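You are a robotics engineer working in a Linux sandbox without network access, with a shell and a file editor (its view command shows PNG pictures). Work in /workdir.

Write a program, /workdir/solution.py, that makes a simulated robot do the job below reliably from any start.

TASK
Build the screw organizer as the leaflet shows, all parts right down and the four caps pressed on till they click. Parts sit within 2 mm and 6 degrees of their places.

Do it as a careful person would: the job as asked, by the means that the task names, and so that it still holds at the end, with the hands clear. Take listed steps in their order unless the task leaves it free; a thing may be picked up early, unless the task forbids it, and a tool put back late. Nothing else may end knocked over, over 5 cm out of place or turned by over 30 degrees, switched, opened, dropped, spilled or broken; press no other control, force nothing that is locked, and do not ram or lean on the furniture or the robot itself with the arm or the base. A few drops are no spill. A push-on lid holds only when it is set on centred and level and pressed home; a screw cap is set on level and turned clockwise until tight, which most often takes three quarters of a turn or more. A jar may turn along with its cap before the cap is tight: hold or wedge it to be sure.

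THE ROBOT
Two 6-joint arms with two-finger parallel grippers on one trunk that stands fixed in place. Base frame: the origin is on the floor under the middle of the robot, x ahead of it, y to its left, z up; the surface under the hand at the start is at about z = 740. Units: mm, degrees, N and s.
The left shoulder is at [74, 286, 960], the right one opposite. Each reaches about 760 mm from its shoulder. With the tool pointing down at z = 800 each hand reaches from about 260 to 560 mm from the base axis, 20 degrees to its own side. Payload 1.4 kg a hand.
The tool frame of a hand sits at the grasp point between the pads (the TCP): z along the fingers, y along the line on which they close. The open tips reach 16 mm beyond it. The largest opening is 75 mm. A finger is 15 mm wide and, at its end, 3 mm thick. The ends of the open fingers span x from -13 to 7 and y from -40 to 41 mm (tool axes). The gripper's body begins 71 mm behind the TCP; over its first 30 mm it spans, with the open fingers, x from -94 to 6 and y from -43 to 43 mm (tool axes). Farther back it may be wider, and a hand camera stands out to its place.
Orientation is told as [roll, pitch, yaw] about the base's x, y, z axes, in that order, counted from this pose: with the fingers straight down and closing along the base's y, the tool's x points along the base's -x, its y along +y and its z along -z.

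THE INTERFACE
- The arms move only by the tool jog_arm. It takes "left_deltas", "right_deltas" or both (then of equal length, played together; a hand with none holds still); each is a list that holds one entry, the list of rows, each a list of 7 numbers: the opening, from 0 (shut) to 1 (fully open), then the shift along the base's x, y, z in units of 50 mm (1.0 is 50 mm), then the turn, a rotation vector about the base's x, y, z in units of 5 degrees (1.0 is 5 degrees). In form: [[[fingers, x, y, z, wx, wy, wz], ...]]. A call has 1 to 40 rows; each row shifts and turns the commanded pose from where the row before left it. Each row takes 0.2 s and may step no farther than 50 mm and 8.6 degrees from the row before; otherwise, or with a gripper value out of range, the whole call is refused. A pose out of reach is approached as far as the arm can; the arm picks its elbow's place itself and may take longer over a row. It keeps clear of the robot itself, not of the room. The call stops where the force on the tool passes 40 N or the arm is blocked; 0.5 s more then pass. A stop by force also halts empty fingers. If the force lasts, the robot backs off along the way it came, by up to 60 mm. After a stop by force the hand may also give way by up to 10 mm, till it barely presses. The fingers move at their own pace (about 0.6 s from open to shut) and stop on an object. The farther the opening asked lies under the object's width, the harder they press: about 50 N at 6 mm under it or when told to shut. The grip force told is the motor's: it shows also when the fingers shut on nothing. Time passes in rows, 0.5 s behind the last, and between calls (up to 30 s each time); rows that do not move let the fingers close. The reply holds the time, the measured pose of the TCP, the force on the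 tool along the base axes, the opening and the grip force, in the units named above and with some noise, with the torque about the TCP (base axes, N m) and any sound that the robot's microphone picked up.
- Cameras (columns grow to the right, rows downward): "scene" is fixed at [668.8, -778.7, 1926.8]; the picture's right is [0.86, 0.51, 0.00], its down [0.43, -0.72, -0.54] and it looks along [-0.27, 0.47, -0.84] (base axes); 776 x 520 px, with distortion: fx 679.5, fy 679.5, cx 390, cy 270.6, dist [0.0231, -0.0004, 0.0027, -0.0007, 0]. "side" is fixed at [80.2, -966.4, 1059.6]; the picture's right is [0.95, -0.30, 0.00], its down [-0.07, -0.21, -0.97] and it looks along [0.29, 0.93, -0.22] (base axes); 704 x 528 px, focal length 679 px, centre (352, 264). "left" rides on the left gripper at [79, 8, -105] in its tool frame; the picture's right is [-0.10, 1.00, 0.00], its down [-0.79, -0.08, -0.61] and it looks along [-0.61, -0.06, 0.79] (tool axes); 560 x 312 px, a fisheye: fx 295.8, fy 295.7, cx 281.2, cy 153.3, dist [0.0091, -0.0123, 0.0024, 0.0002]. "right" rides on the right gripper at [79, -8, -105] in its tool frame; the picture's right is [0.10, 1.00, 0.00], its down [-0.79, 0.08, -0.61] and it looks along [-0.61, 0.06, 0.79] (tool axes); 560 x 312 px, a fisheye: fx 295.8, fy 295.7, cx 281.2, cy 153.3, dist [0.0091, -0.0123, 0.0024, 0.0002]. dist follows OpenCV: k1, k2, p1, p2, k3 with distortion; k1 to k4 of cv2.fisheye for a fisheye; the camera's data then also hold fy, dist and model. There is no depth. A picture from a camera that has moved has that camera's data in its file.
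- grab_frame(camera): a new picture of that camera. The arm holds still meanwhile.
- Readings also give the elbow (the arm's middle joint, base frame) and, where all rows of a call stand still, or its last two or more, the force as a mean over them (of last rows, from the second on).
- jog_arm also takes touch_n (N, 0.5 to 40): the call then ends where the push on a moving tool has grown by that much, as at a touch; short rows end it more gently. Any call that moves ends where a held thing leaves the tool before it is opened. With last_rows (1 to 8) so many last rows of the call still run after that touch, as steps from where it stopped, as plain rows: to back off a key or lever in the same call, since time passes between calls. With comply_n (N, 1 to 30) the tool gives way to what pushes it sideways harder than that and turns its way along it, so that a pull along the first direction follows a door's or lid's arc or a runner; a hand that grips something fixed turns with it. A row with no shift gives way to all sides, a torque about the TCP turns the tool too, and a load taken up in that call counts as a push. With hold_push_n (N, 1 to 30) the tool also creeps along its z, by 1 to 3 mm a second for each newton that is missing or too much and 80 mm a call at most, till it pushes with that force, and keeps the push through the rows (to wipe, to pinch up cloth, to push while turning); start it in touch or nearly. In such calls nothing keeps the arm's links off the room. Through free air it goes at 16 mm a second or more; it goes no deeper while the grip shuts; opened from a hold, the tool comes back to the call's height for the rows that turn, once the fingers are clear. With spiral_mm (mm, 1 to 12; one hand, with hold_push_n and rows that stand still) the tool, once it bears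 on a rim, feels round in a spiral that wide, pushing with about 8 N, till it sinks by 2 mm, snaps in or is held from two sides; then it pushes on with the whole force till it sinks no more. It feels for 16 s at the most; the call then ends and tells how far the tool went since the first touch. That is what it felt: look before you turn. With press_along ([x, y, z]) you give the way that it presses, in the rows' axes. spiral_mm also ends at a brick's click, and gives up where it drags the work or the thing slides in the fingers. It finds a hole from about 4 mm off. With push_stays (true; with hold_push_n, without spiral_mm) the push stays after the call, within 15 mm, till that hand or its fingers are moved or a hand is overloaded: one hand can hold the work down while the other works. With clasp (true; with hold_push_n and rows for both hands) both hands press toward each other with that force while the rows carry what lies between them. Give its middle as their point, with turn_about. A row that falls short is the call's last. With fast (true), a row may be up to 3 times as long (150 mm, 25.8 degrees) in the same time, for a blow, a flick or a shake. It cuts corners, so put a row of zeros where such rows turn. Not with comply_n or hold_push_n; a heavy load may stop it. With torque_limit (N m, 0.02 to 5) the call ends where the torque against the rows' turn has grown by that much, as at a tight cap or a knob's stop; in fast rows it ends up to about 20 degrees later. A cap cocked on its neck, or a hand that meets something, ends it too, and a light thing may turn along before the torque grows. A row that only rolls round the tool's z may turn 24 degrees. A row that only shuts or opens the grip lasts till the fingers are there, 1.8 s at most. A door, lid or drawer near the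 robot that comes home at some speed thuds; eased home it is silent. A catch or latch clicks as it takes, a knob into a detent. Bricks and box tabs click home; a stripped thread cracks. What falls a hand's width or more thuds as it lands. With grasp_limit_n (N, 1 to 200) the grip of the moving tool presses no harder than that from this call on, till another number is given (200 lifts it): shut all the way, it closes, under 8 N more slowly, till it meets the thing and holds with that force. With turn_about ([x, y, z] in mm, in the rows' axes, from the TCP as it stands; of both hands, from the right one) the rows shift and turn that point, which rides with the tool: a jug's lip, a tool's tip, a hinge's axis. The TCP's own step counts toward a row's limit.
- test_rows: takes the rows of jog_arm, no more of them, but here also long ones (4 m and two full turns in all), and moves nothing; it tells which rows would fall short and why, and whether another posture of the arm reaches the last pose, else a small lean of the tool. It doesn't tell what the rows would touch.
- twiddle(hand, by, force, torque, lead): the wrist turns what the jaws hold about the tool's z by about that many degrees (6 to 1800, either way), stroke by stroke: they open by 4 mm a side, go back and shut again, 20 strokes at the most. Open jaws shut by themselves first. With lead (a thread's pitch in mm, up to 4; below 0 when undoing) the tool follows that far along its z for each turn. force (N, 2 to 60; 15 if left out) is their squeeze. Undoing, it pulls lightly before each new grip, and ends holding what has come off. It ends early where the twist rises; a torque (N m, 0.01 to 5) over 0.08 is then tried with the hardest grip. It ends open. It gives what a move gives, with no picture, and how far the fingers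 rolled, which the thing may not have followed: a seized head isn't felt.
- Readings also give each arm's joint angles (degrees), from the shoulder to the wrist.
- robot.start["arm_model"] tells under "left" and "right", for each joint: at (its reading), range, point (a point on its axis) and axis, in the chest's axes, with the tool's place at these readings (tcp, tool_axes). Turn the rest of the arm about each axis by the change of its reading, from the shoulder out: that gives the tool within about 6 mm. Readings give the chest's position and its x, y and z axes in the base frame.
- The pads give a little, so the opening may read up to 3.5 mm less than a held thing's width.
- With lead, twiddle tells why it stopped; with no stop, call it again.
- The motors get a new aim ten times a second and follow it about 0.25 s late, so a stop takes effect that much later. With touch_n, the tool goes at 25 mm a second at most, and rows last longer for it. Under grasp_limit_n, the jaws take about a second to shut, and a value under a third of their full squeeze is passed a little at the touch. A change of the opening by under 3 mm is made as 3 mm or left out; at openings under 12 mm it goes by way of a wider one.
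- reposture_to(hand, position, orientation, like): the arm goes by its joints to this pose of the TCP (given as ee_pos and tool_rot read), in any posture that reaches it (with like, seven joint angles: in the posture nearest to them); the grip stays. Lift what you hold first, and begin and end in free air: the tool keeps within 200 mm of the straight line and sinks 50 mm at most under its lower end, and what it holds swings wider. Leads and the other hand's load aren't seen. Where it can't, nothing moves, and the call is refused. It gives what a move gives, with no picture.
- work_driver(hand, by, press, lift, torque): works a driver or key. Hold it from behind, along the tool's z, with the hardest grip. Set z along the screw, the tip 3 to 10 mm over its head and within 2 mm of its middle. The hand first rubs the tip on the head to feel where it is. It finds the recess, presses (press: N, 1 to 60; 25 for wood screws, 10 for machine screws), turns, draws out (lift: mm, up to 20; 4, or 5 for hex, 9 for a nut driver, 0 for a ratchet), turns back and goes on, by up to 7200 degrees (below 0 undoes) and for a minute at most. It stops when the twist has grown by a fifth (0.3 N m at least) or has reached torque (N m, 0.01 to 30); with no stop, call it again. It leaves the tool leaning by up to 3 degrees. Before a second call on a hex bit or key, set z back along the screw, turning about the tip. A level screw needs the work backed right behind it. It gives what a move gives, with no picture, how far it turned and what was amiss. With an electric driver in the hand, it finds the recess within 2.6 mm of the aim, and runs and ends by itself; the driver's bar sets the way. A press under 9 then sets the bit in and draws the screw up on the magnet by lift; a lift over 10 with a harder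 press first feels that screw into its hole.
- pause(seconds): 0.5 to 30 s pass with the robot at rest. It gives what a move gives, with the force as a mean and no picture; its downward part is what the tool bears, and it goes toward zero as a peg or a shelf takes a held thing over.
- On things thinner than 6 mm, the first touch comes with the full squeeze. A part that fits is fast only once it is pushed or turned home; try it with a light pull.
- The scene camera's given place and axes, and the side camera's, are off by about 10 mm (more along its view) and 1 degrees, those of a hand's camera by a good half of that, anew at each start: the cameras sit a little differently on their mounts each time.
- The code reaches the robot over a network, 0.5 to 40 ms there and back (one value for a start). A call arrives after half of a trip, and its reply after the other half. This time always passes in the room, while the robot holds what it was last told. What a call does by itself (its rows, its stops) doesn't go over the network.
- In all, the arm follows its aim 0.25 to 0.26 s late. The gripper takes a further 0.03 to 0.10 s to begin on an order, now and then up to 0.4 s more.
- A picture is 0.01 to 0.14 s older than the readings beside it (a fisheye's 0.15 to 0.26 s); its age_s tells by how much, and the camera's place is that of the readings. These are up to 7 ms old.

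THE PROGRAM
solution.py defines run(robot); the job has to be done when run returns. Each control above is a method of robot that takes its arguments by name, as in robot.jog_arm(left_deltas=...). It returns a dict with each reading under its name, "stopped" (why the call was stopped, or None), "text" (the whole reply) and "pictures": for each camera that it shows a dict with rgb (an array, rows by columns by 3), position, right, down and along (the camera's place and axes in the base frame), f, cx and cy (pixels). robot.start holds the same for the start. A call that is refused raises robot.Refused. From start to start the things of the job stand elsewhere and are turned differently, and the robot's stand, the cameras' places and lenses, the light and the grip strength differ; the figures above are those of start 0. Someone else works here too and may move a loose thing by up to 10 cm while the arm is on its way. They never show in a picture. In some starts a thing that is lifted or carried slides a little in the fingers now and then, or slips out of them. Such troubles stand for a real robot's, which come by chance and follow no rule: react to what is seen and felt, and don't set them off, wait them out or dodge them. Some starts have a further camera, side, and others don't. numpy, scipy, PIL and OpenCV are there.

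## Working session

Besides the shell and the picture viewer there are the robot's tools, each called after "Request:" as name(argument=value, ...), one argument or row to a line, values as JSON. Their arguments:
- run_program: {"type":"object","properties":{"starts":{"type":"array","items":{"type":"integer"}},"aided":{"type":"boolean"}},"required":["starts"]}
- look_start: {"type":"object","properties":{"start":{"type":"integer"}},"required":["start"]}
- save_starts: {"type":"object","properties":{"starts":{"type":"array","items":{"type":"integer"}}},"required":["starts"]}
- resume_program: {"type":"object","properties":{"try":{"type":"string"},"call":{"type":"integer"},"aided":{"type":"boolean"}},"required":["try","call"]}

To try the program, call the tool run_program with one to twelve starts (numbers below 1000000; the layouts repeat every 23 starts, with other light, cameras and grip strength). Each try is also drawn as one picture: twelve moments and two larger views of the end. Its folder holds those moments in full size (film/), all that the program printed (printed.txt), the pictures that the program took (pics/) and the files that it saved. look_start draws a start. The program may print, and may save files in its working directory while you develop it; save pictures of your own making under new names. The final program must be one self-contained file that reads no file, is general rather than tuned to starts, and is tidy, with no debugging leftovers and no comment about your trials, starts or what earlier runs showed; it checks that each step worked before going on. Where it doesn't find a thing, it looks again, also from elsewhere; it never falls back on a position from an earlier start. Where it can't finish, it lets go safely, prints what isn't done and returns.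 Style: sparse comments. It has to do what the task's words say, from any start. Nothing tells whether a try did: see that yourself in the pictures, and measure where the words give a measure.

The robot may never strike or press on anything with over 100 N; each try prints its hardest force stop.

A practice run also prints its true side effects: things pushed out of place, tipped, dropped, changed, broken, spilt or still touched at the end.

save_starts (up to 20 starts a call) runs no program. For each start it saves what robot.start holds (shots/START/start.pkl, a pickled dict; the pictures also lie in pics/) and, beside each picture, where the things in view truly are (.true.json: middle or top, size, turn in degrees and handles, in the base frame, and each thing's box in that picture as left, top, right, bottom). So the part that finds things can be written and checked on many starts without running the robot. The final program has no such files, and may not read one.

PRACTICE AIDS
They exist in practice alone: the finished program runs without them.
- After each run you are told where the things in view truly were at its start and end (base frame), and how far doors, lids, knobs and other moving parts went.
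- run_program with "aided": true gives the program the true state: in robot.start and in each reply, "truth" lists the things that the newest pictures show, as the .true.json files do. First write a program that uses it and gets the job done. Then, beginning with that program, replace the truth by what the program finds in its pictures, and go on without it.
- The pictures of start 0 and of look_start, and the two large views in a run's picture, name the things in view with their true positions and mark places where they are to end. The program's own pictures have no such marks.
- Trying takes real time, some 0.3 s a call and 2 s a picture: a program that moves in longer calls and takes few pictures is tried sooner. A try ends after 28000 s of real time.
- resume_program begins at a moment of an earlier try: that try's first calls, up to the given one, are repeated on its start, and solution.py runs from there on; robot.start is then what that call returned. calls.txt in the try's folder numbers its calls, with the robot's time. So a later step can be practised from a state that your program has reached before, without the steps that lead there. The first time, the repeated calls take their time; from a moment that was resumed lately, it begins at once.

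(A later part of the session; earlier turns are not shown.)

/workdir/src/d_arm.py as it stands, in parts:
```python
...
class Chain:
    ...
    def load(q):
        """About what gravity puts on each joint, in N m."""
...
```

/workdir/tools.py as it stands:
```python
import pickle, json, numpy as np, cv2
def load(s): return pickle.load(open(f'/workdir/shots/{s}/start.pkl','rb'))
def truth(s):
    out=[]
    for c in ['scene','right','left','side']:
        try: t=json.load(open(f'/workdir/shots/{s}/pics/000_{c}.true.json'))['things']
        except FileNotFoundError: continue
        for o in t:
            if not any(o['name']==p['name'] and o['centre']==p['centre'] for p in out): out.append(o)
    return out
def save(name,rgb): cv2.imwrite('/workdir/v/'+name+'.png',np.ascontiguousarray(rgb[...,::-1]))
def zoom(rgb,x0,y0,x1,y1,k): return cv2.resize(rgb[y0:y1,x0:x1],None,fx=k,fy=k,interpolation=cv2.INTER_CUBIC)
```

Request:
run_program(
  starts=[0,6,15,16,19,4],
)

```text
start 0: the program ran to its end; ended at 170 s after 118 calls; force stops 0; side effects: none; picture: runs/008_start0/film.png
truly, at the start (base frame, mm): corner post middle [269.0, 151.0, 775.0], turned -178.0 degrees; corner post middle [264.0, 224.0, 775.0], turned 8.0 degrees; corner post middle [533.0, 102.0, 775.0], turned -143.0 degrees; corner post middle [581.0, 189.0, 775.0], turned -156.0 degrees; long wall middle [482.0, 190.0, 778.0], turned -90.0 degrees; long wall middle [424.0, 190.0, 778.0], turned -90.0 degrees; short wall middle [366.0, 190.0, 778.0], turned -90.0 degrees; short wall middle [308.0, 190.0, 778.0], turned -90.0 degrees; long divider middle [424.0, -430.0, 777.0], turned -90.0 degrees; cross divider middle [308.0, -430.0, 775.0], turned -90.0 degrees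; long divider middle [482.0, -430.0, 777.0], turned -90.0 degrees; cross divider middle [366.0, -430.0, 775.0], turned -90.0 degrees; post cap middle [260.0, -233.0, 751.0], turned -48.0 degrees; post cap middle [366.0, -288.0, 762.0], turned -90.0 degrees; post cap middle [424.0, -288.0, 762.0], turned -90.0 degrees; post cap middle [534.0, -227.0, 751.0], turned 121.0 degrees
truly, at the end (base frame, mm): corner post middle [269.0, 151.0, 775.0], turned -178.0 degrees; corner post middle [264.0, 224.0, 775.0], turned 8.0 degrees; corner post middle [533.0, 102.0, 775.0], turned -143.0 degrees; corner post middle [581.0, 189.0, 775.0], turned -156.0 degrees; long wall middle [482.0, 190.0, 778.0], turned -90.0 degrees; long wall middle [424.0, 190.0, 778.0], turned -90.0 degrees; short wall middle [366.0, 190.0, 778.0], turned -90.0 degrees; short wall middle [308.0, 190.0, 778.0], turned -90.0 degrees; long divider middle [424.0, -430.0, 777.0], turned -90.0 degrees; cross divider middle [308.0, -430.0, 775.0], turned -90.0 degrees; long divider middle [482.0, -430.0, 777.0], turned -90.0 degrees; cross divider middle [366.0, -430.0, 775.0], turned -90.0 degrees; post cap middle [260.0, -233.0, 751.0], turned -48.0 degrees; post cap middle [366.0, -288.0, 762.0], turned -90.0 degrees; post cap middle [424.0, -288.0, 762.0], turned -90.0 degrees; post cap middle [534.0, -227.0, 751.0], turned 121.0 degrees
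found 16 16 29.5

start 6: the program ran to its end; ended at 298 s after 157 calls; force stops 0; side effects: none; picture: runs/008_start6/film.png
truly, at the start (base frame, mm): corner post middle [277.0, 296.0, 752.0], turned -170.0 degrees; corner post middle [280.0, 126.0, 775.0], turned 78.0 degrees; corner post middle [609.0, 220.0, 752.0], turned 64.0 degrees; corner post middle [603.0, 158.0, 752.0], turned 92.0 degrees; long wall middle [532.0, 240.0, 778.0], turned -90.0 degrees; long wall middle [474.0, 240.0, 778.0], turned -90.0 degrees; short wall middle [416.0, 240.0, 778.0], turned -90.0 degrees; short wall middle [358.0, 240.0, 778.0], turned -90.0 degrees; long divider middle [474.0, -380.0, 777.0], turned -90.0 degrees; cross divider middle [358.0, -380.0, 775.0], turned -90.0 degrees; long divider middle [532.0, -380.0, 777.0], turned -90.0 degrees; cross divider middle [416.0, -380.0, 775.0], turned -90.0 degrees; post cap middle [306.0, -305.0, 751.0], turned 33.0 degrees; post cap middle [415.0, -263.0, 760.0], turned 1.0 degrees; post cap middle [485.0, -215.0, 760.0], turned -173.0 degrees; post cap middle [532.0, -238.0, 762.0], turned -90.0 degrees
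truly, at the end (base frame, mm): corner post middle [277.0, 296.0, 752.0], turned -170.0 degrees; corner post middle [280.0, 126.0, 775.0], turned 78.0 degrees; corner post middle [609.0, 220.0, 752.0], turned 64.0 degrees; corner post middle [603.0, 158.0, 752.0], turned 92.0 degrees; long wall middle [532.0, 240.0, 778.0], turned -90.0 degrees; long wall middle [474.0, 240.0, 778.0], turned -90.0 degrees; short wall middle [416.0, 240.0, 778.0], turned -90.0 degrees; short wall middle [358.0, 240.0, 778.0], turned -90.0 degrees; long divider middle [474.0, -380.0, 777.0], turned -90.0 degrees; cross divider middle [358.0, -380.0, 775.0], turned -90.0 degrees; long divider middle [532.0, -380.0, 777.0], turned -90.0 degrees; cross divider middle [416.0, -380.0, 775.0], turned -90.0 degrees; post cap middle [306.0, -305.0, 751.0], turned 33.0 degrees; post cap middle [415.0, -263.0, 760.0], turned 1.0 degrees; post cap middle [485.0, -215.0, 760.0], turned -173.0 degrees; post cap middle [532.0, -238.0, 762.0], turned -90.0 degrees
found 16 16 160.7

start 15: the program crashed; ended at 83 s after 28 calls; force stops 0; side effects: none; picture: runs/008_start15/film.png
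truly, at the start (base frame, mm): corner post middle [632.0, -25.0, 756.0], turned 28.0 degrees; corner post middle [324.0, 147.0, 775.0], turned -41.0 degrees; corner post middle [655.0, 332.0, 775.0], turned -31.0 degrees; corner post middle [630.0, 246.0, 775.0], turned -125.0 degrees; long wall middle [582.0, 340.0, 778.0], turned -90.0 degrees; long wall middle [524.0, 340.0, 778.0], turned -90.0 degrees; short wall middle [466.0, 340.0, 778.0], turned -90.0 degrees; short wall middle [408.0, 340.0, 778.0], turned -90.0 degrees; long divider middle [524.0, -280.0, 777.0], turned -90.0 degrees; cross divider middle [408.0, -280.0, 775.0], turned -90.0 degrees; long divider middle [582.0, -280.0, 777.0], turned -90.0 degrees; cross divider middle [466.0, -280.0, 775.0], turned -90.0 degrees; post cap middle [353.0, -184.0, 751.0], turned -121.0 degrees; post cap middle [466.0, -138.0, 762.0], turned -90.0 degrees; post cap middle [524.0, -138.0, 762.0], turned -90.0 degrees; post cap middle [652.0, -78.0, 755.0], turned 168.0 degrees
truly, at the end (base frame, mm): corner post middle [632.0, -25.0, 756.0], turned 28.0 degrees; corner post middle [324.0, 147.0, 775.0], turned -41.0 degrees; corner post middle [655.0, 332.0, 775.0], turned -31.0 degrees; corner post middle [630.0, 246.0, 775.0], turned -125.0 degrees; long wall middle [582.0, 340.0, 778.0], turned -90.0 degrees; long wall middle [524.0, 340.0, 778.0], turned -90.0 degrees; short wall middle [466.0, 340.0, 778.0], turned -90.0 degrees; short wall middle [408.0, 340.0, 778.0], turned -90.0 degrees; long divider middle [524.0, -280.0, 777.0], turned -90.0 degrees; cross divider middle [408.0, -280.0, 775.0], turned -90.0 degrees; long divider middle [582.0, -280.0, 777.0], turned -90.0 degrees; cross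 divider middle [466.0, -280.0, 775.0], turned -90.0 degrees; post cap middle [353.0, -184.0, 751.0], turned -121.0 degrees; post cap middle [466.0, -138.0, 762.0], turned -90.0 degrees; post cap middle [524.0, -138.0, 762.0], turned -90.0 degrees; post cap middle [652.0, -78.0, 755.0], turned 168.0 degrees
Traceback (most recent call last):
  File "solution.py", line 1555, in run
    looker.find_missing()
    ~~~~~~~~~~~~~~~~~~~^^
  File "solution.py", line 1476, in find_missing
    self.inspect(part)
    ~~~~~~~~~~~~^^^^^^
  File "solution.py", line 1508, in inspect
    fresh += self.close_up(part, fresh + part.views[:1])
             ~~~~~~~~~~~~~^^^^^^^^^^^^^^^^^^^^^^^^^^^^^^
  File "solution.py", line 1501, in close_up
    self.mover.go(arm, posture)
    ~~~~~~~~~~~~~^^^^^^^^^^^^^^
  File "solution.py", line 1364, in go
    self._drive(arm, way)
    ~~~~~~~~~~~^^^^^^^^^^
  File "solution.py", line 1374, in _drive
    raise Trouble(f'the {arm.hand} arm was stopped: {arm.stopped}')
<run_path>.Trouble: the right arm was stopped: fell short

start 16: the program ran to its end; ended at 173 s after 91 calls; force stops 0; side effects: none; picture: runs/008_start16/film.png
truly, at the start (base frame, mm): corner post middle [358.0, 248.0, 775.0], turned 92.0 degrees; corner post middle [416.0, 439.0, 784.0], turned 126.0 degrees; corner post middle [524.0, 198.0, 785.0], turned -90.0 degrees; corner post middle [654.0, 297.0, 752.0], turned 170.0 degrees; long wall middle [582.0, 340.0, 778.0], turned -90.0 degrees; long wall middle [524.0, 340.0, 778.0], turned -90.0 degrees; short wall middle [466.0, 340.0, 778.0], turned -90.0 degrees; short wall middle [408.0, 340.0, 778.0], turned -90.0 degrees; long divider middle [524.0, -280.0, 777.0], turned -90.0 degrees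; cross divider middle [408.0, -280.0, 775.0], turned -90.0 degrees; long divider middle [582.0, -280.0, 777.0], turned -90.0 degrees; cross divider middle [466.0, -280.0, 775.0], turned -90.0 degrees; post cap middle [335.0, -195.0, 751.0], turned -145.0 degrees; post cap middle [466.0, -138.0, 762.0], turned -90.0 degrees; post cap middle [524.0, -138.0, 762.0], turned -90.0 degrees; post cap middle [582.0, -138.0, 762.0], turned -90.0 degrees
truly, at the end (base frame, mm): corner post middle [358.0, 248.0, 775.0], turned 92.0 degrees; corner post middle [416.0, 439.0, 784.0], turned 126.0 degrees; corner post middle [524.0, 198.0, 785.0], turned -90.0 degrees; corner post middle [654.0, 297.0, 752.0], turned 170.0 degrees; long wall middle [582.0, 340.0, 778.0], turned -90.0 degrees; long wall middle [524.0, 340.0, 778.0], turned -90.0 degrees; short wall middle [466.0, 340.0, 778.0], turned -90.0 degrees; short wall middle [408.0, 340.0, 778.0], turned -90.0 degrees; long divider middle [524.0, -280.0, 777.0], turned -90.0 degrees; cross divider middle [408.0, -280.0, 775.0], turned -90.0 degrees; long divider middle [582.0, -280.0, 777.0], turned -90.0 degrees; cross divider middle [466.0, -280.0, 775.0], turned -90.0 degrees; post cap middle [335.0, -195.0, 751.0], turned -145.0 degrees; post cap middle [466.0, -138.0, 762.0], turned -90.0 degrees; post cap middle [524.0, -138.0, 762.0], turned -90.0 degrees; post cap middle [582.0, -138.0, 762.0], turned -90.0 degrees
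found 16 16 103.6

start 19: the program ran to its end; ended at 141 s after 79 calls; force stops 0; side effects: none; picture: runs/008_start19/film.png
truly, at the start (base frame, mm): corner post middle [334.0, 271.0, 775.0], turned -87.0 degrees; corner post middle [431.0, 438.0, 784.0], turned 140.0 degrees; corner post middle [656.0, 324.0, 752.0], turned -93.0 degrees; corner post middle [630.0, 212.0, 775.0], turned 37.0 degrees; long wall middle [582.0, 340.0, 778.0], turned -90.0 degrees; long wall middle [524.0, 340.0, 778.0], turned -90.0 degrees; short wall middle [466.0, 340.0, 778.0], turned -90.0 degrees; short wall middle [408.0, 340.0, 778.0], turned -90.0 degrees; long divider middle [524.0, -280.0, 777.0], turned -90.0 degrees; cross divider middle [408.0, -280.0, 775.0], turned -90.0 degrees; long divider middle [582.0, -280.0, 777.0], turned -90.0 degrees; cross divider middle [466.0, -280.0, 775.0], turned -90.0 degrees; post cap middle [351.0, -141.0, 751.0], turned -46.0 degrees; post cap middle [466.0, -138.0, 762.0], turned -90.0 degrees; post cap middle [524.0, -138.0, 762.0], turned -90.0 degrees; post cap middle [627.0, -137.0, 751.0], turned 75.0 degrees
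truly, at the end (base frame, mm): corner post middle [334.0, 271.0, 775.0], turned -87.0 degrees; corner post middle [431.0, 438.0, 784.0], turned 140.0 degrees; corner post middle [656.0, 324.0, 752.0], turned -93.0 degrees; corner post middle [630.0, 212.0, 775.0], turned 37.0 degrees; long wall middle [582.0, 340.0, 778.0], turned -90.0 degrees; long wall middle [524.0, 340.0, 778.0], turned -90.0 degrees; short wall middle [466.0, 340.0, 778.0], turned -90.0 degrees; short wall middle [408.0, 340.0, 778.0], turned -90.0 degrees; long divider middle [524.0, -280.0, 777.0], turned -90.0 degrees; cross divider middle [408.0, -280.0, 775.0], turned -90.0 degrees; long divider middle [582.0, -280.0, 777.0], turned -90.0 degrees; cross divider middle [466.0, -280.0, 775.0], turned -90.0 degrees; post cap middle [351.0, -141.0, 751.0], turned -46.0 degrees; post cap middle [466.0, -138.0, 762.0], turned -90.0 degrees; post cap middle [524.0, -138.0, 762.0], turned -90.0 degrees; post cap middle [627.0, -137.0, 751.0], turned 75.0 degrees
found 16 16 74.8

start 4: the program ran to its end; ended at 121 s after 73 calls; force stops 0; side effects: none; picture: runs/008_start4/film.png
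truly, at the start (base frame, mm): corner post middle [338.0, 320.0, 775.0], turned -65.0 degrees; corner post middle [352.0, 206.0, 775.0], turned -60.0 degrees; corner post middle [670.0, 218.0, 752.0], turned 93.0 degrees; corner post middle [647.0, 275.0, 775.0], turned 43.0 degrees; long wall middle [582.0, 340.0, 778.0], turned -90.0 degrees; long wall middle [524.0, 340.0, 778.0], turned -90.0 degrees; short wall middle [466.0, 340.0, 778.0], turned -90.0 degrees; short wall middle [408.0, 340.0, 778.0], turned -90.0 degrees; long divider middle [524.0, -280.0, 777.0], turned -90.0 degrees; cross divider middle [408.0, -280.0, 775.0], turned -90.0 degrees; long divider middle [582.0, -280.0, 777.0], turned -90.0 degrees; cross divider middle [466.0, -280.0, 775.0], turned -90.0 degrees; post cap middle [363.0, -202.0, 751.0], turned 139.0 degrees; post cap middle [470.0, -182.0, 760.0], turned -104.0 degrees; post cap middle [524.0, -138.0, 762.0], turned -90.0 degrees; post cap middle [633.0, -106.0, 751.0], turned -135.0 degrees
truly, at the end (base frame, mm): corner post middle [338.0, 320.0, 775.0], turned -65.0 degrees; corner post middle [352.0, 206.0, 775.0], turned -60.0 degrees; corner post middle [670.0, 218.0, 752.0], turned 93.0 degrees; corner post middle [647.0, 275.0, 775.0], turned 43.0 degrees; long wall middle [582.0, 340.0, 778.0], turned -90.0 degrees; long wall middle [524.0, 340.0, 778.0], turned -90.0 degrees; short wall middle [466.0, 340.0, 778.0], turned -90.0 degrees; short wall middle [408.0, 340.0, 778.0], turned -90.0 degrees; long divider middle [524.0, -280.0, 777.0], turned -90.0 degrees; cross divider middle [408.0, -280.0, 775.0], turned -90.0 degrees; long divider middle [582.0, -280.0, 777.0], turned -90.0 degrees; cross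 divider middle [466.0, -280.0, 775.0], turned -90.0 degrees; post cap middle [363.0, -202.0, 751.0], turned 139.0 degrees; post cap middle [470.0, -182.0, 760.0], turned -104.0 degrees; post cap middle [524.0, -138.0, 762.0], turned -90.0 degrees; post cap middle [633.0, -106.0, 751.0], turned -135.0 degrees
found 16 16 50.2
```

```bash
cd /workdir; git add -A >/dev/null; git commit -qm survey; grep -v '^sweep' runs/008_start6/dev.txt | cut -c1-200; tail -18 runs/008_start0/dev.txt | cut -c1-220; python - <<'EOF'
import pickle
S,c=pickle.load(open('/workdir/runs/008_start15/log.pkl','rb'))
for n,k,r in c[-2:]: print(n,{a:b for a,b in k.items() if 'deltas' not in a},r['text'] if isinstance(r,dict) else r)
EOF
```

```text
corner post [146. 230.   5.] v [106.26  66.77] q 0.69 n 612 lead 36
cap [  42. -142.   17.] v [35.37 52.56] q 0.43 n 310 lead 32
cap [-138. -234.   17.] v [-5.95 33.27] q 0.78 n 247 lead 44
corner post [154. 290.   5.] v [81.69 46.6 ] q 0.72 n 240 lead 37
corner post [-174.  366.   17.] v [47.24 29.61] q 0.74 n 401 lead 18
corner post [  86. -166.   30.] v [51.73 47.48] q 0.38 n 255 lead 11
cap [ -26. -194.   17.] v [44.7] q 0.63 n 314 lead 49
cap [-166.  194.   17.] v [40.19] q 0.40 n 225 lead 59
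inspect corner post [-168.25  365.9    12.53] q 0.76 n 625 lead 50
inspect corner post [  68.17 -159.68   14.04] q 0.37 n 291 lead 25
inspect corner post [  67.63 -160.25   14.65] q 0.34 n 359 lead 45
inspect corner post [  67.31 -160.27   14.74] q 0.32 n 422 lead 37
inspect corner post [  79.68 -164.14   14.03] q 0.23 n 492 lead 6
inspect cap [  40.18 -144.1    22.3 ] q 0.57 n 350 lead 75
inspect cap [-166.14  197.66   14.29] q 0.35 n 306 lead 6
inspect cap [-167.42  196.43   14.17] q 0.32 n 384 lead 55
inspect cap [-167.16  196.62   14.46] q 0.30 n 441 lead 44
inspect cap [-165.11  194.44   16.6 ] q 0.33 n 468 lead 0
cap [  86. -166.   30.] v [18.94 67.45] q 0.56 n 288 lead 31
corner post [-166.  190.   30.] v [88.79] q 0.78 n 495 lead 69
(0, 0, 0) [-1.86 -1.38 -3.34] [ 1.05  0.12 -0.2 ] [ 0.6   1.01 -0.14] [0.78 1.48 1.6 ] [ 0.05  0.1  -0.07]
(0, 0, -20) [ 0.04  0.99 -1.1 ] [-0.05  0.47 -1.3 ] [-1.    0.01 -2.08] [-0.68 -1.16 -1.03] [-0.14 -1.22  0.74]
(0, 0, -4) [1.75 0.91 0.84] [ 0.74  0.4  -0.6 ] [4.03 1.85 2.93] [2.7  1.12 2.74] [0.27 0.15 0.04]
(0, 0, -3) [-1.56 -1.33 -2.43] [-0.18  0.27  0.07] [-0.18  0.26  0.16] [-0.27  0.22  0.16] [ 0.77 -0.12  0.22]
(0.6, 0, 0) [-0.05  0.25  0.29] [-0.05  0.25  0.29] [-0.08 -0.06  0.28] [-0.99 -0.3  -0.65] [-0.92 -0.13 -0.93]
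(0, 0.6, 0) [-0.35 -1.24 -0.39] [-0.37 -0.41  1.02] [-1.43 -0.73 -1.28] [ 0.03  0.26 -0.73] [-0.03 -0.03 -0.74]
(-0.6, 0, 0) [0.58 0.   0.41] [-0.87 -0.41 -0.55] [-0.87 -0.18 -0.54] [-0.93 -0.47 -0.42] [-1.02 -0.5  -0.4 ]
(0, 0, 4) [-0.75 -0.18 -1.58] [-0.63 -0.01 -0.6 ] [-0.6  -0.07 -0.18] [0.12 0.3  0.86] [ 0.09 -0.29 -0.77]
(0, 0, -4) [-0.21 -0.34  0.47] [ 0.36 -0.06  0.41] [-0.31  0.75 -1.42] [ 0.05  0.19 -1.27] [-0.46 -0.06  0.42]
(0, 0, 0) [-1.62 -0.12  0.21] [-0.79 -1.04  0.21] [-0.21  0.15  0.13] [-0.29  0.12  0.07] [-0.4   0.69  0.13]
(0, 0, -20) [ 0.04 -0.19 -0.14] [-0.6  -0.27 -0.76] [ 0.13  0.02 -1.09] [-1.33 -0.31 -2.  ] [-0.68 -0.04 -1.7 ]
(0, 0, -4) [ 0.1   0.94 -0.27] [-0.32  0.32 -1.59] [-0.19 -0.14 -1.58] [1.39 0.42 1.62] [-0.02 -0.05 -1.24]
(0, 0, -3) [ 0.41 -0.16  1.02] [ 0.45 -0.19 -0.12] [ 0.45  0.07 -0.12] [ 0.45  0.07 -0.12] [-0.75 -0.35  0.51]
(0.6, 0, 0) [-1.53 -0.41  0.57] [-1.35 -0.65  0.34] [ 0.24  0.08 -0.67] [ 0.03 -0.18  0.57] [-0.77 -0.47 -0.05]
(0, 0.6, 0) [-0.63 -0.06 -0.51] [-0.09  0.11 -0.08] [ 0.23 -0.4  -0.44] [-2.25 -1.55 -1.37] [ 0.37 -0.45  0.08] [0.2  0.05 0.08]
(-0.6, 0, 0) [0.8  0.05 0.08] [-0.53 -0.38 -0.48] [0.67 0.16 0.03] [0.62 0.38 0.03] [0.58 0.24 0.14]
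(0, 0, 4) [ 0.15 -0.74 -1.07] [ 0.2  -0.73 -0.94] [-0.76  0.16  0.24] [0.23 0.21 0.09] [1.26 1.01 0.02]
(0, 0, -4) [-1.83 -0.21 -1.82] [-0.86 -1.46 -1.1 ] [-0.33 -1.02  0.11] [-0.61 -0.37 -0.1 ] [-0.59 -0.26 -0.04]
(0, 0, 0) [-0.88 -0.91 -1.42] [-0.73 -0.14 -1.37] [-0.76 -0.07 -1.36] [ 1.38 -0.49  1.38] [ 0.23 -0.79 -0.25]
(0, 0, -20) [-2.08 -0.22 -1.43] [-1.63 -1.07 -1.43] [ 0.15 -0.15  0.03] [0.04 0.25 0.03] [0.07 0.26 0.09]
(0, 0, -4) [-0.18  1.18 -1.74] [ 0.98  0.8  -0.69] [ 0.57  0.48 -0.26] [-0.2   0.14  0.17] [ 0.29 -0.71  0.21]
(0, 0, -3) [-2.06 -0.94 -1.22] [-0.11 -0.01 -0.08]
(0.6, 0, 0) [-0.71 -0.01 -0.08] [-0.58 -0.55 -0.62] [-0.54 -0.46 -0.62] [-0.76 -0.56 -0.57] [ 0.36 -0.01  0.98]
(0, 0.6, 0) [-0.36  0.89  0.7 ] [ 0.1  -0.41  0.67] [-0.74  0.5  -0.03] [-0.62 -0.33 -1.87] [-0.28 -0.14 -0.05]
(-0.6, 0, 0) [0.92 0.57 0.1 ] [0.36 0.6  0.15] [0.45 0.08 0.45] [0.46 0.02 0.45] [-0.78 -0.25 -1.  ]
(0, 0, 4) [-1.03  0.17 -2.41] [-1.13 -0.24 -2.3 ] [-0.09  0.34  0.05] [ 0.02 -0.21  0.21] [ 0.06 -0.17  0.31]
(0, 0, -4) [-0.38 -0.78 -1.17] [-0.07 -0.61 -0.63] [-0.21 -0.23 -0.58] [-0.21 -0.23 -0.58] [0.17 0.57 0.8 ]
(0, 0, 0) [-1.77  0.17 -2.22] [-0.5   0.06 -0.31] [-0.5  -0.28 -0.21] [-0.31 -0.19 -0.29] [1.79 0.39 0.44]
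(0, 0, -20) [ 0.31  0.44 -0.4 ] [-0.37  0.22 -0.89] [-0.35 -0.07 -0.98] [0.97 0.29 1.19] [-0.1   0.18  0.28]
(0, 0, -4) [-0.9  -0.24 -0.38] [-0.02 -0.77 -0.33] [-0.19 -0.33 -0.26] [ 0.12 -0.41 -0.2 ] [ 0.5  -0.24 -0.34]
(0, 0, -3) [-0.63 -0.75 -0.47] [ 0.07 -0.38 -0.76] [ 0.31  0.14 -0.14] [-0.94  0.71 -0.48] [-0.6  -0.58 -0.22]
(0.6, 0, 0) [-1.53  0.94 -0.1 ] [-0.09  0.45  0.5 ] [0.47 0.55 0.26] [-0.56 -1.13 -1.13] [-0.1  -0.13 -0.42]
(0, 0.6, 0) [ 1.58 -0.5   0.87] [1.83 0.52 0.6 ] [ 0.57 -0.01 -0.22] [ 0.45 -0.05 -0.22] [-1.26  1.12 -0.64]
(-0.6, 0, 0) [ 1.51 -0.12  0.48] [ 1.43 -0.37  0.38] [-0.88 -1.18 -0.59] [-0.95  0.68 -0.28] [0.52 0.08 0.43]
(0, 0, 4) [-0.42  1.   -0.42] [0.28 0.44 0.05] [0.33 0.42 0.08] [ 1.04 -0.82  0.48] [ 0.01  0.84 -0.13]
(0, 0, -4) [-0.44 -1.   -1.03] [-0.63 -0.84 -1.3 ] [-0.01  0.02  0.35] [-0.47 -0.09 -0.05] [-0.47 -0.09 -0.05]
jog_arm {} time_s: 82.6
left_ee_pos: [643.8, 20.3, 798.2]
left_tool_rot: [35.6, -21.2, -126.5]
left_ft_force: [-4.7, 6.1, -0.5]
left_ft_torque: [-0.4, -0.08, -0.31]
left_opening: 0.0
left_gripper_force: 40.6
left_joint angles: [22.9, 69.2, 0.0, 46.3, 31.2, 65.0, -89.1]
left_elbow: [306.0, 196.1, 1053.9]
right_ee_pos: [620.4, -110.1, 840.4]
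right_tool_rot: [-34.1, 23.7, 108.3]
right_ft_force: [-6.9, -8.9, 3.2]
right_ft_torque: [0.35, 0.2, 0.36]
right_opening: 0.0
right_gripper_force: 41.0
right_joint angles: [29.7, 55.2, 0.0, 71.8, 20.5, 115.9, -93.6]
right_elbow: [266.0, -183.0, 1111.0]
right hand out of reach, approached as far as the arm can: row 38 (row 38: the arm would meet the other arm; short by 17.0 mm and 1.0 degrees)
right joints allow a turn about the tool's z of: [10.0, -20.0]
chest position: [-0.1, 0.0, 960.0]
chest axes: [[1.0, 0.0, 0.0], [0.0, 1.0, 0.0], [0.0, 0.0, 1.0]]
reposture_to {'hand': 'right', 'position': [620.4, -110.1, 840.4], 'orientation': [-34.1, 23.7, 108.3]} it found no way there; nothing movedbash: git: command not found
bash: git: command not found
```

```bash
cd /workdir && ls && wc -l src/*.py dev/*.py && cat build.py env.py
```

```text
build.py
crops.py
dev
dev0.py
env.py
exp1.py
exp1fits.pkl
fits.pkl
kitpar.py
mounts.pkl
old
par.pkl
pics
runs
shots
solution.py
src
start0
t1.py
t10.py
t11.py
t12.py
t13.py
t14.py
t15.py
t16.py
t17.py
t18.py
t2.py
t20.py
t21.py
t22.py
t23.py
t24.py
t25.py
t26.py
t27.py
t28.py
t29.py
t3.py
t30.py
t31.py
t32.py
t4.py
t5.py
t6.py
t7.py
t8.py
t9.py
t_rect.py
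tools.py
v
  256 src/a_geom.py
  133 src/b_models.py
  264 src/c_vision.py
  327 src/d_arm.py
  135 src/e_scene.py
  148 src/f_find.py
  146 src/g_room.py
  111 src/j_look.py
   24 dev/log.py
   24 dev/survey.py
 1568 total
import sys,glob
src=''.join(open(f).read() for f in sorted(glob.glob('/workdir/src/*.py')))
for extra in sys.argv[1:]: src+='\n\n'+open(f'/workdir/dev/{extra}.py').read()
open('/workdir/solution.py','w').write(src)
compile(src,'solution.py','exec'); print(len(src.splitlines()),'lines')
import os; os.environ['OMP_NUM_THREADS']='1'; os.environ['OPENBLAS_NUM_THREADS']='1'
import time,glob,sys
from tools import *
for f in sorted(glob.glob('/workdir/src/*.py')): exec(compile(open(f).read(),f,'exec'))
np.set_printoptions(precision=2,suppress=True,linewidth=170)
def kitc(s):
    t=truth(s); w=[o['centre'] for o in t if 'wall' in o['name'] or 'divider' in o['name']]
    C={0:(395,-120),9:(395,30),14:(395,30),17:(395,-20),2:(445,30),8:(445,30),3:(445,-70),6:(445,-70),11:(445,-20),13:(445,-20),21:(445,-120),7:(545,-220),10:(545,-220),20:(545,-220),22:(545,-120)}
    return np.array(C.get(s%23,(495,30)),float)
def kitT(s): return pose([*kitc(s),740])
def overlay(v,B,k=2,others=[],im=None):
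    if im is None: im=cv2.resize(np.clip(v.smooth*1.3,0,255).astype(np.uint8),None,fx=k,fy=k,interpolation=cv2.INTER_CUBIC)
    o=Outline(v,B,others,v.eye,2,1.5)
    t,w=o.match(np.zeros(6),0.8)
    for u,ww in zip(o.pixels,w):
        cv2.circle(im,tuple(np.round(((u+.5)*k-.5)*16).astype(int)),8,(0,255,0) if ww>.5 else (255,0,255),-1,cv2.LINE_AA,4)
    return im
def rp(f):
    p=json.load(open(f[:-4]+'.json')); p['rgb']=cv2.imread(f)[...,::-1].copy(); return p
class Fake:
    Refused=RuntimeError
    def __init__(s,start): s.start=start
class Replay:
    Refused=RuntimeError
    def __init__(s,folder,check=True):
        s.start,s.calls=pickle.load(open(folder+'/log.pkl','rb')); s.n=0; s.t=0
    def __getattr__(s,name):
        def call(**kw):
            n,k,r=s.calls[s.n]; s.n+=1
            assert n==name,(n,name,s.n)
            if isinstance(r,Exception): raise r
            r=dict(r); s.t=r.get('time_s',s.t)
            if r.get('pictures'): r['pictures']={k:{**p,'rgb':cv2.imdecode(p['rgb'],1)} for k,p in r['pictures'].items()}
            return r
        return call
VERB=[True]
def note(*a):
    if VERB[0]: print(*a)
```

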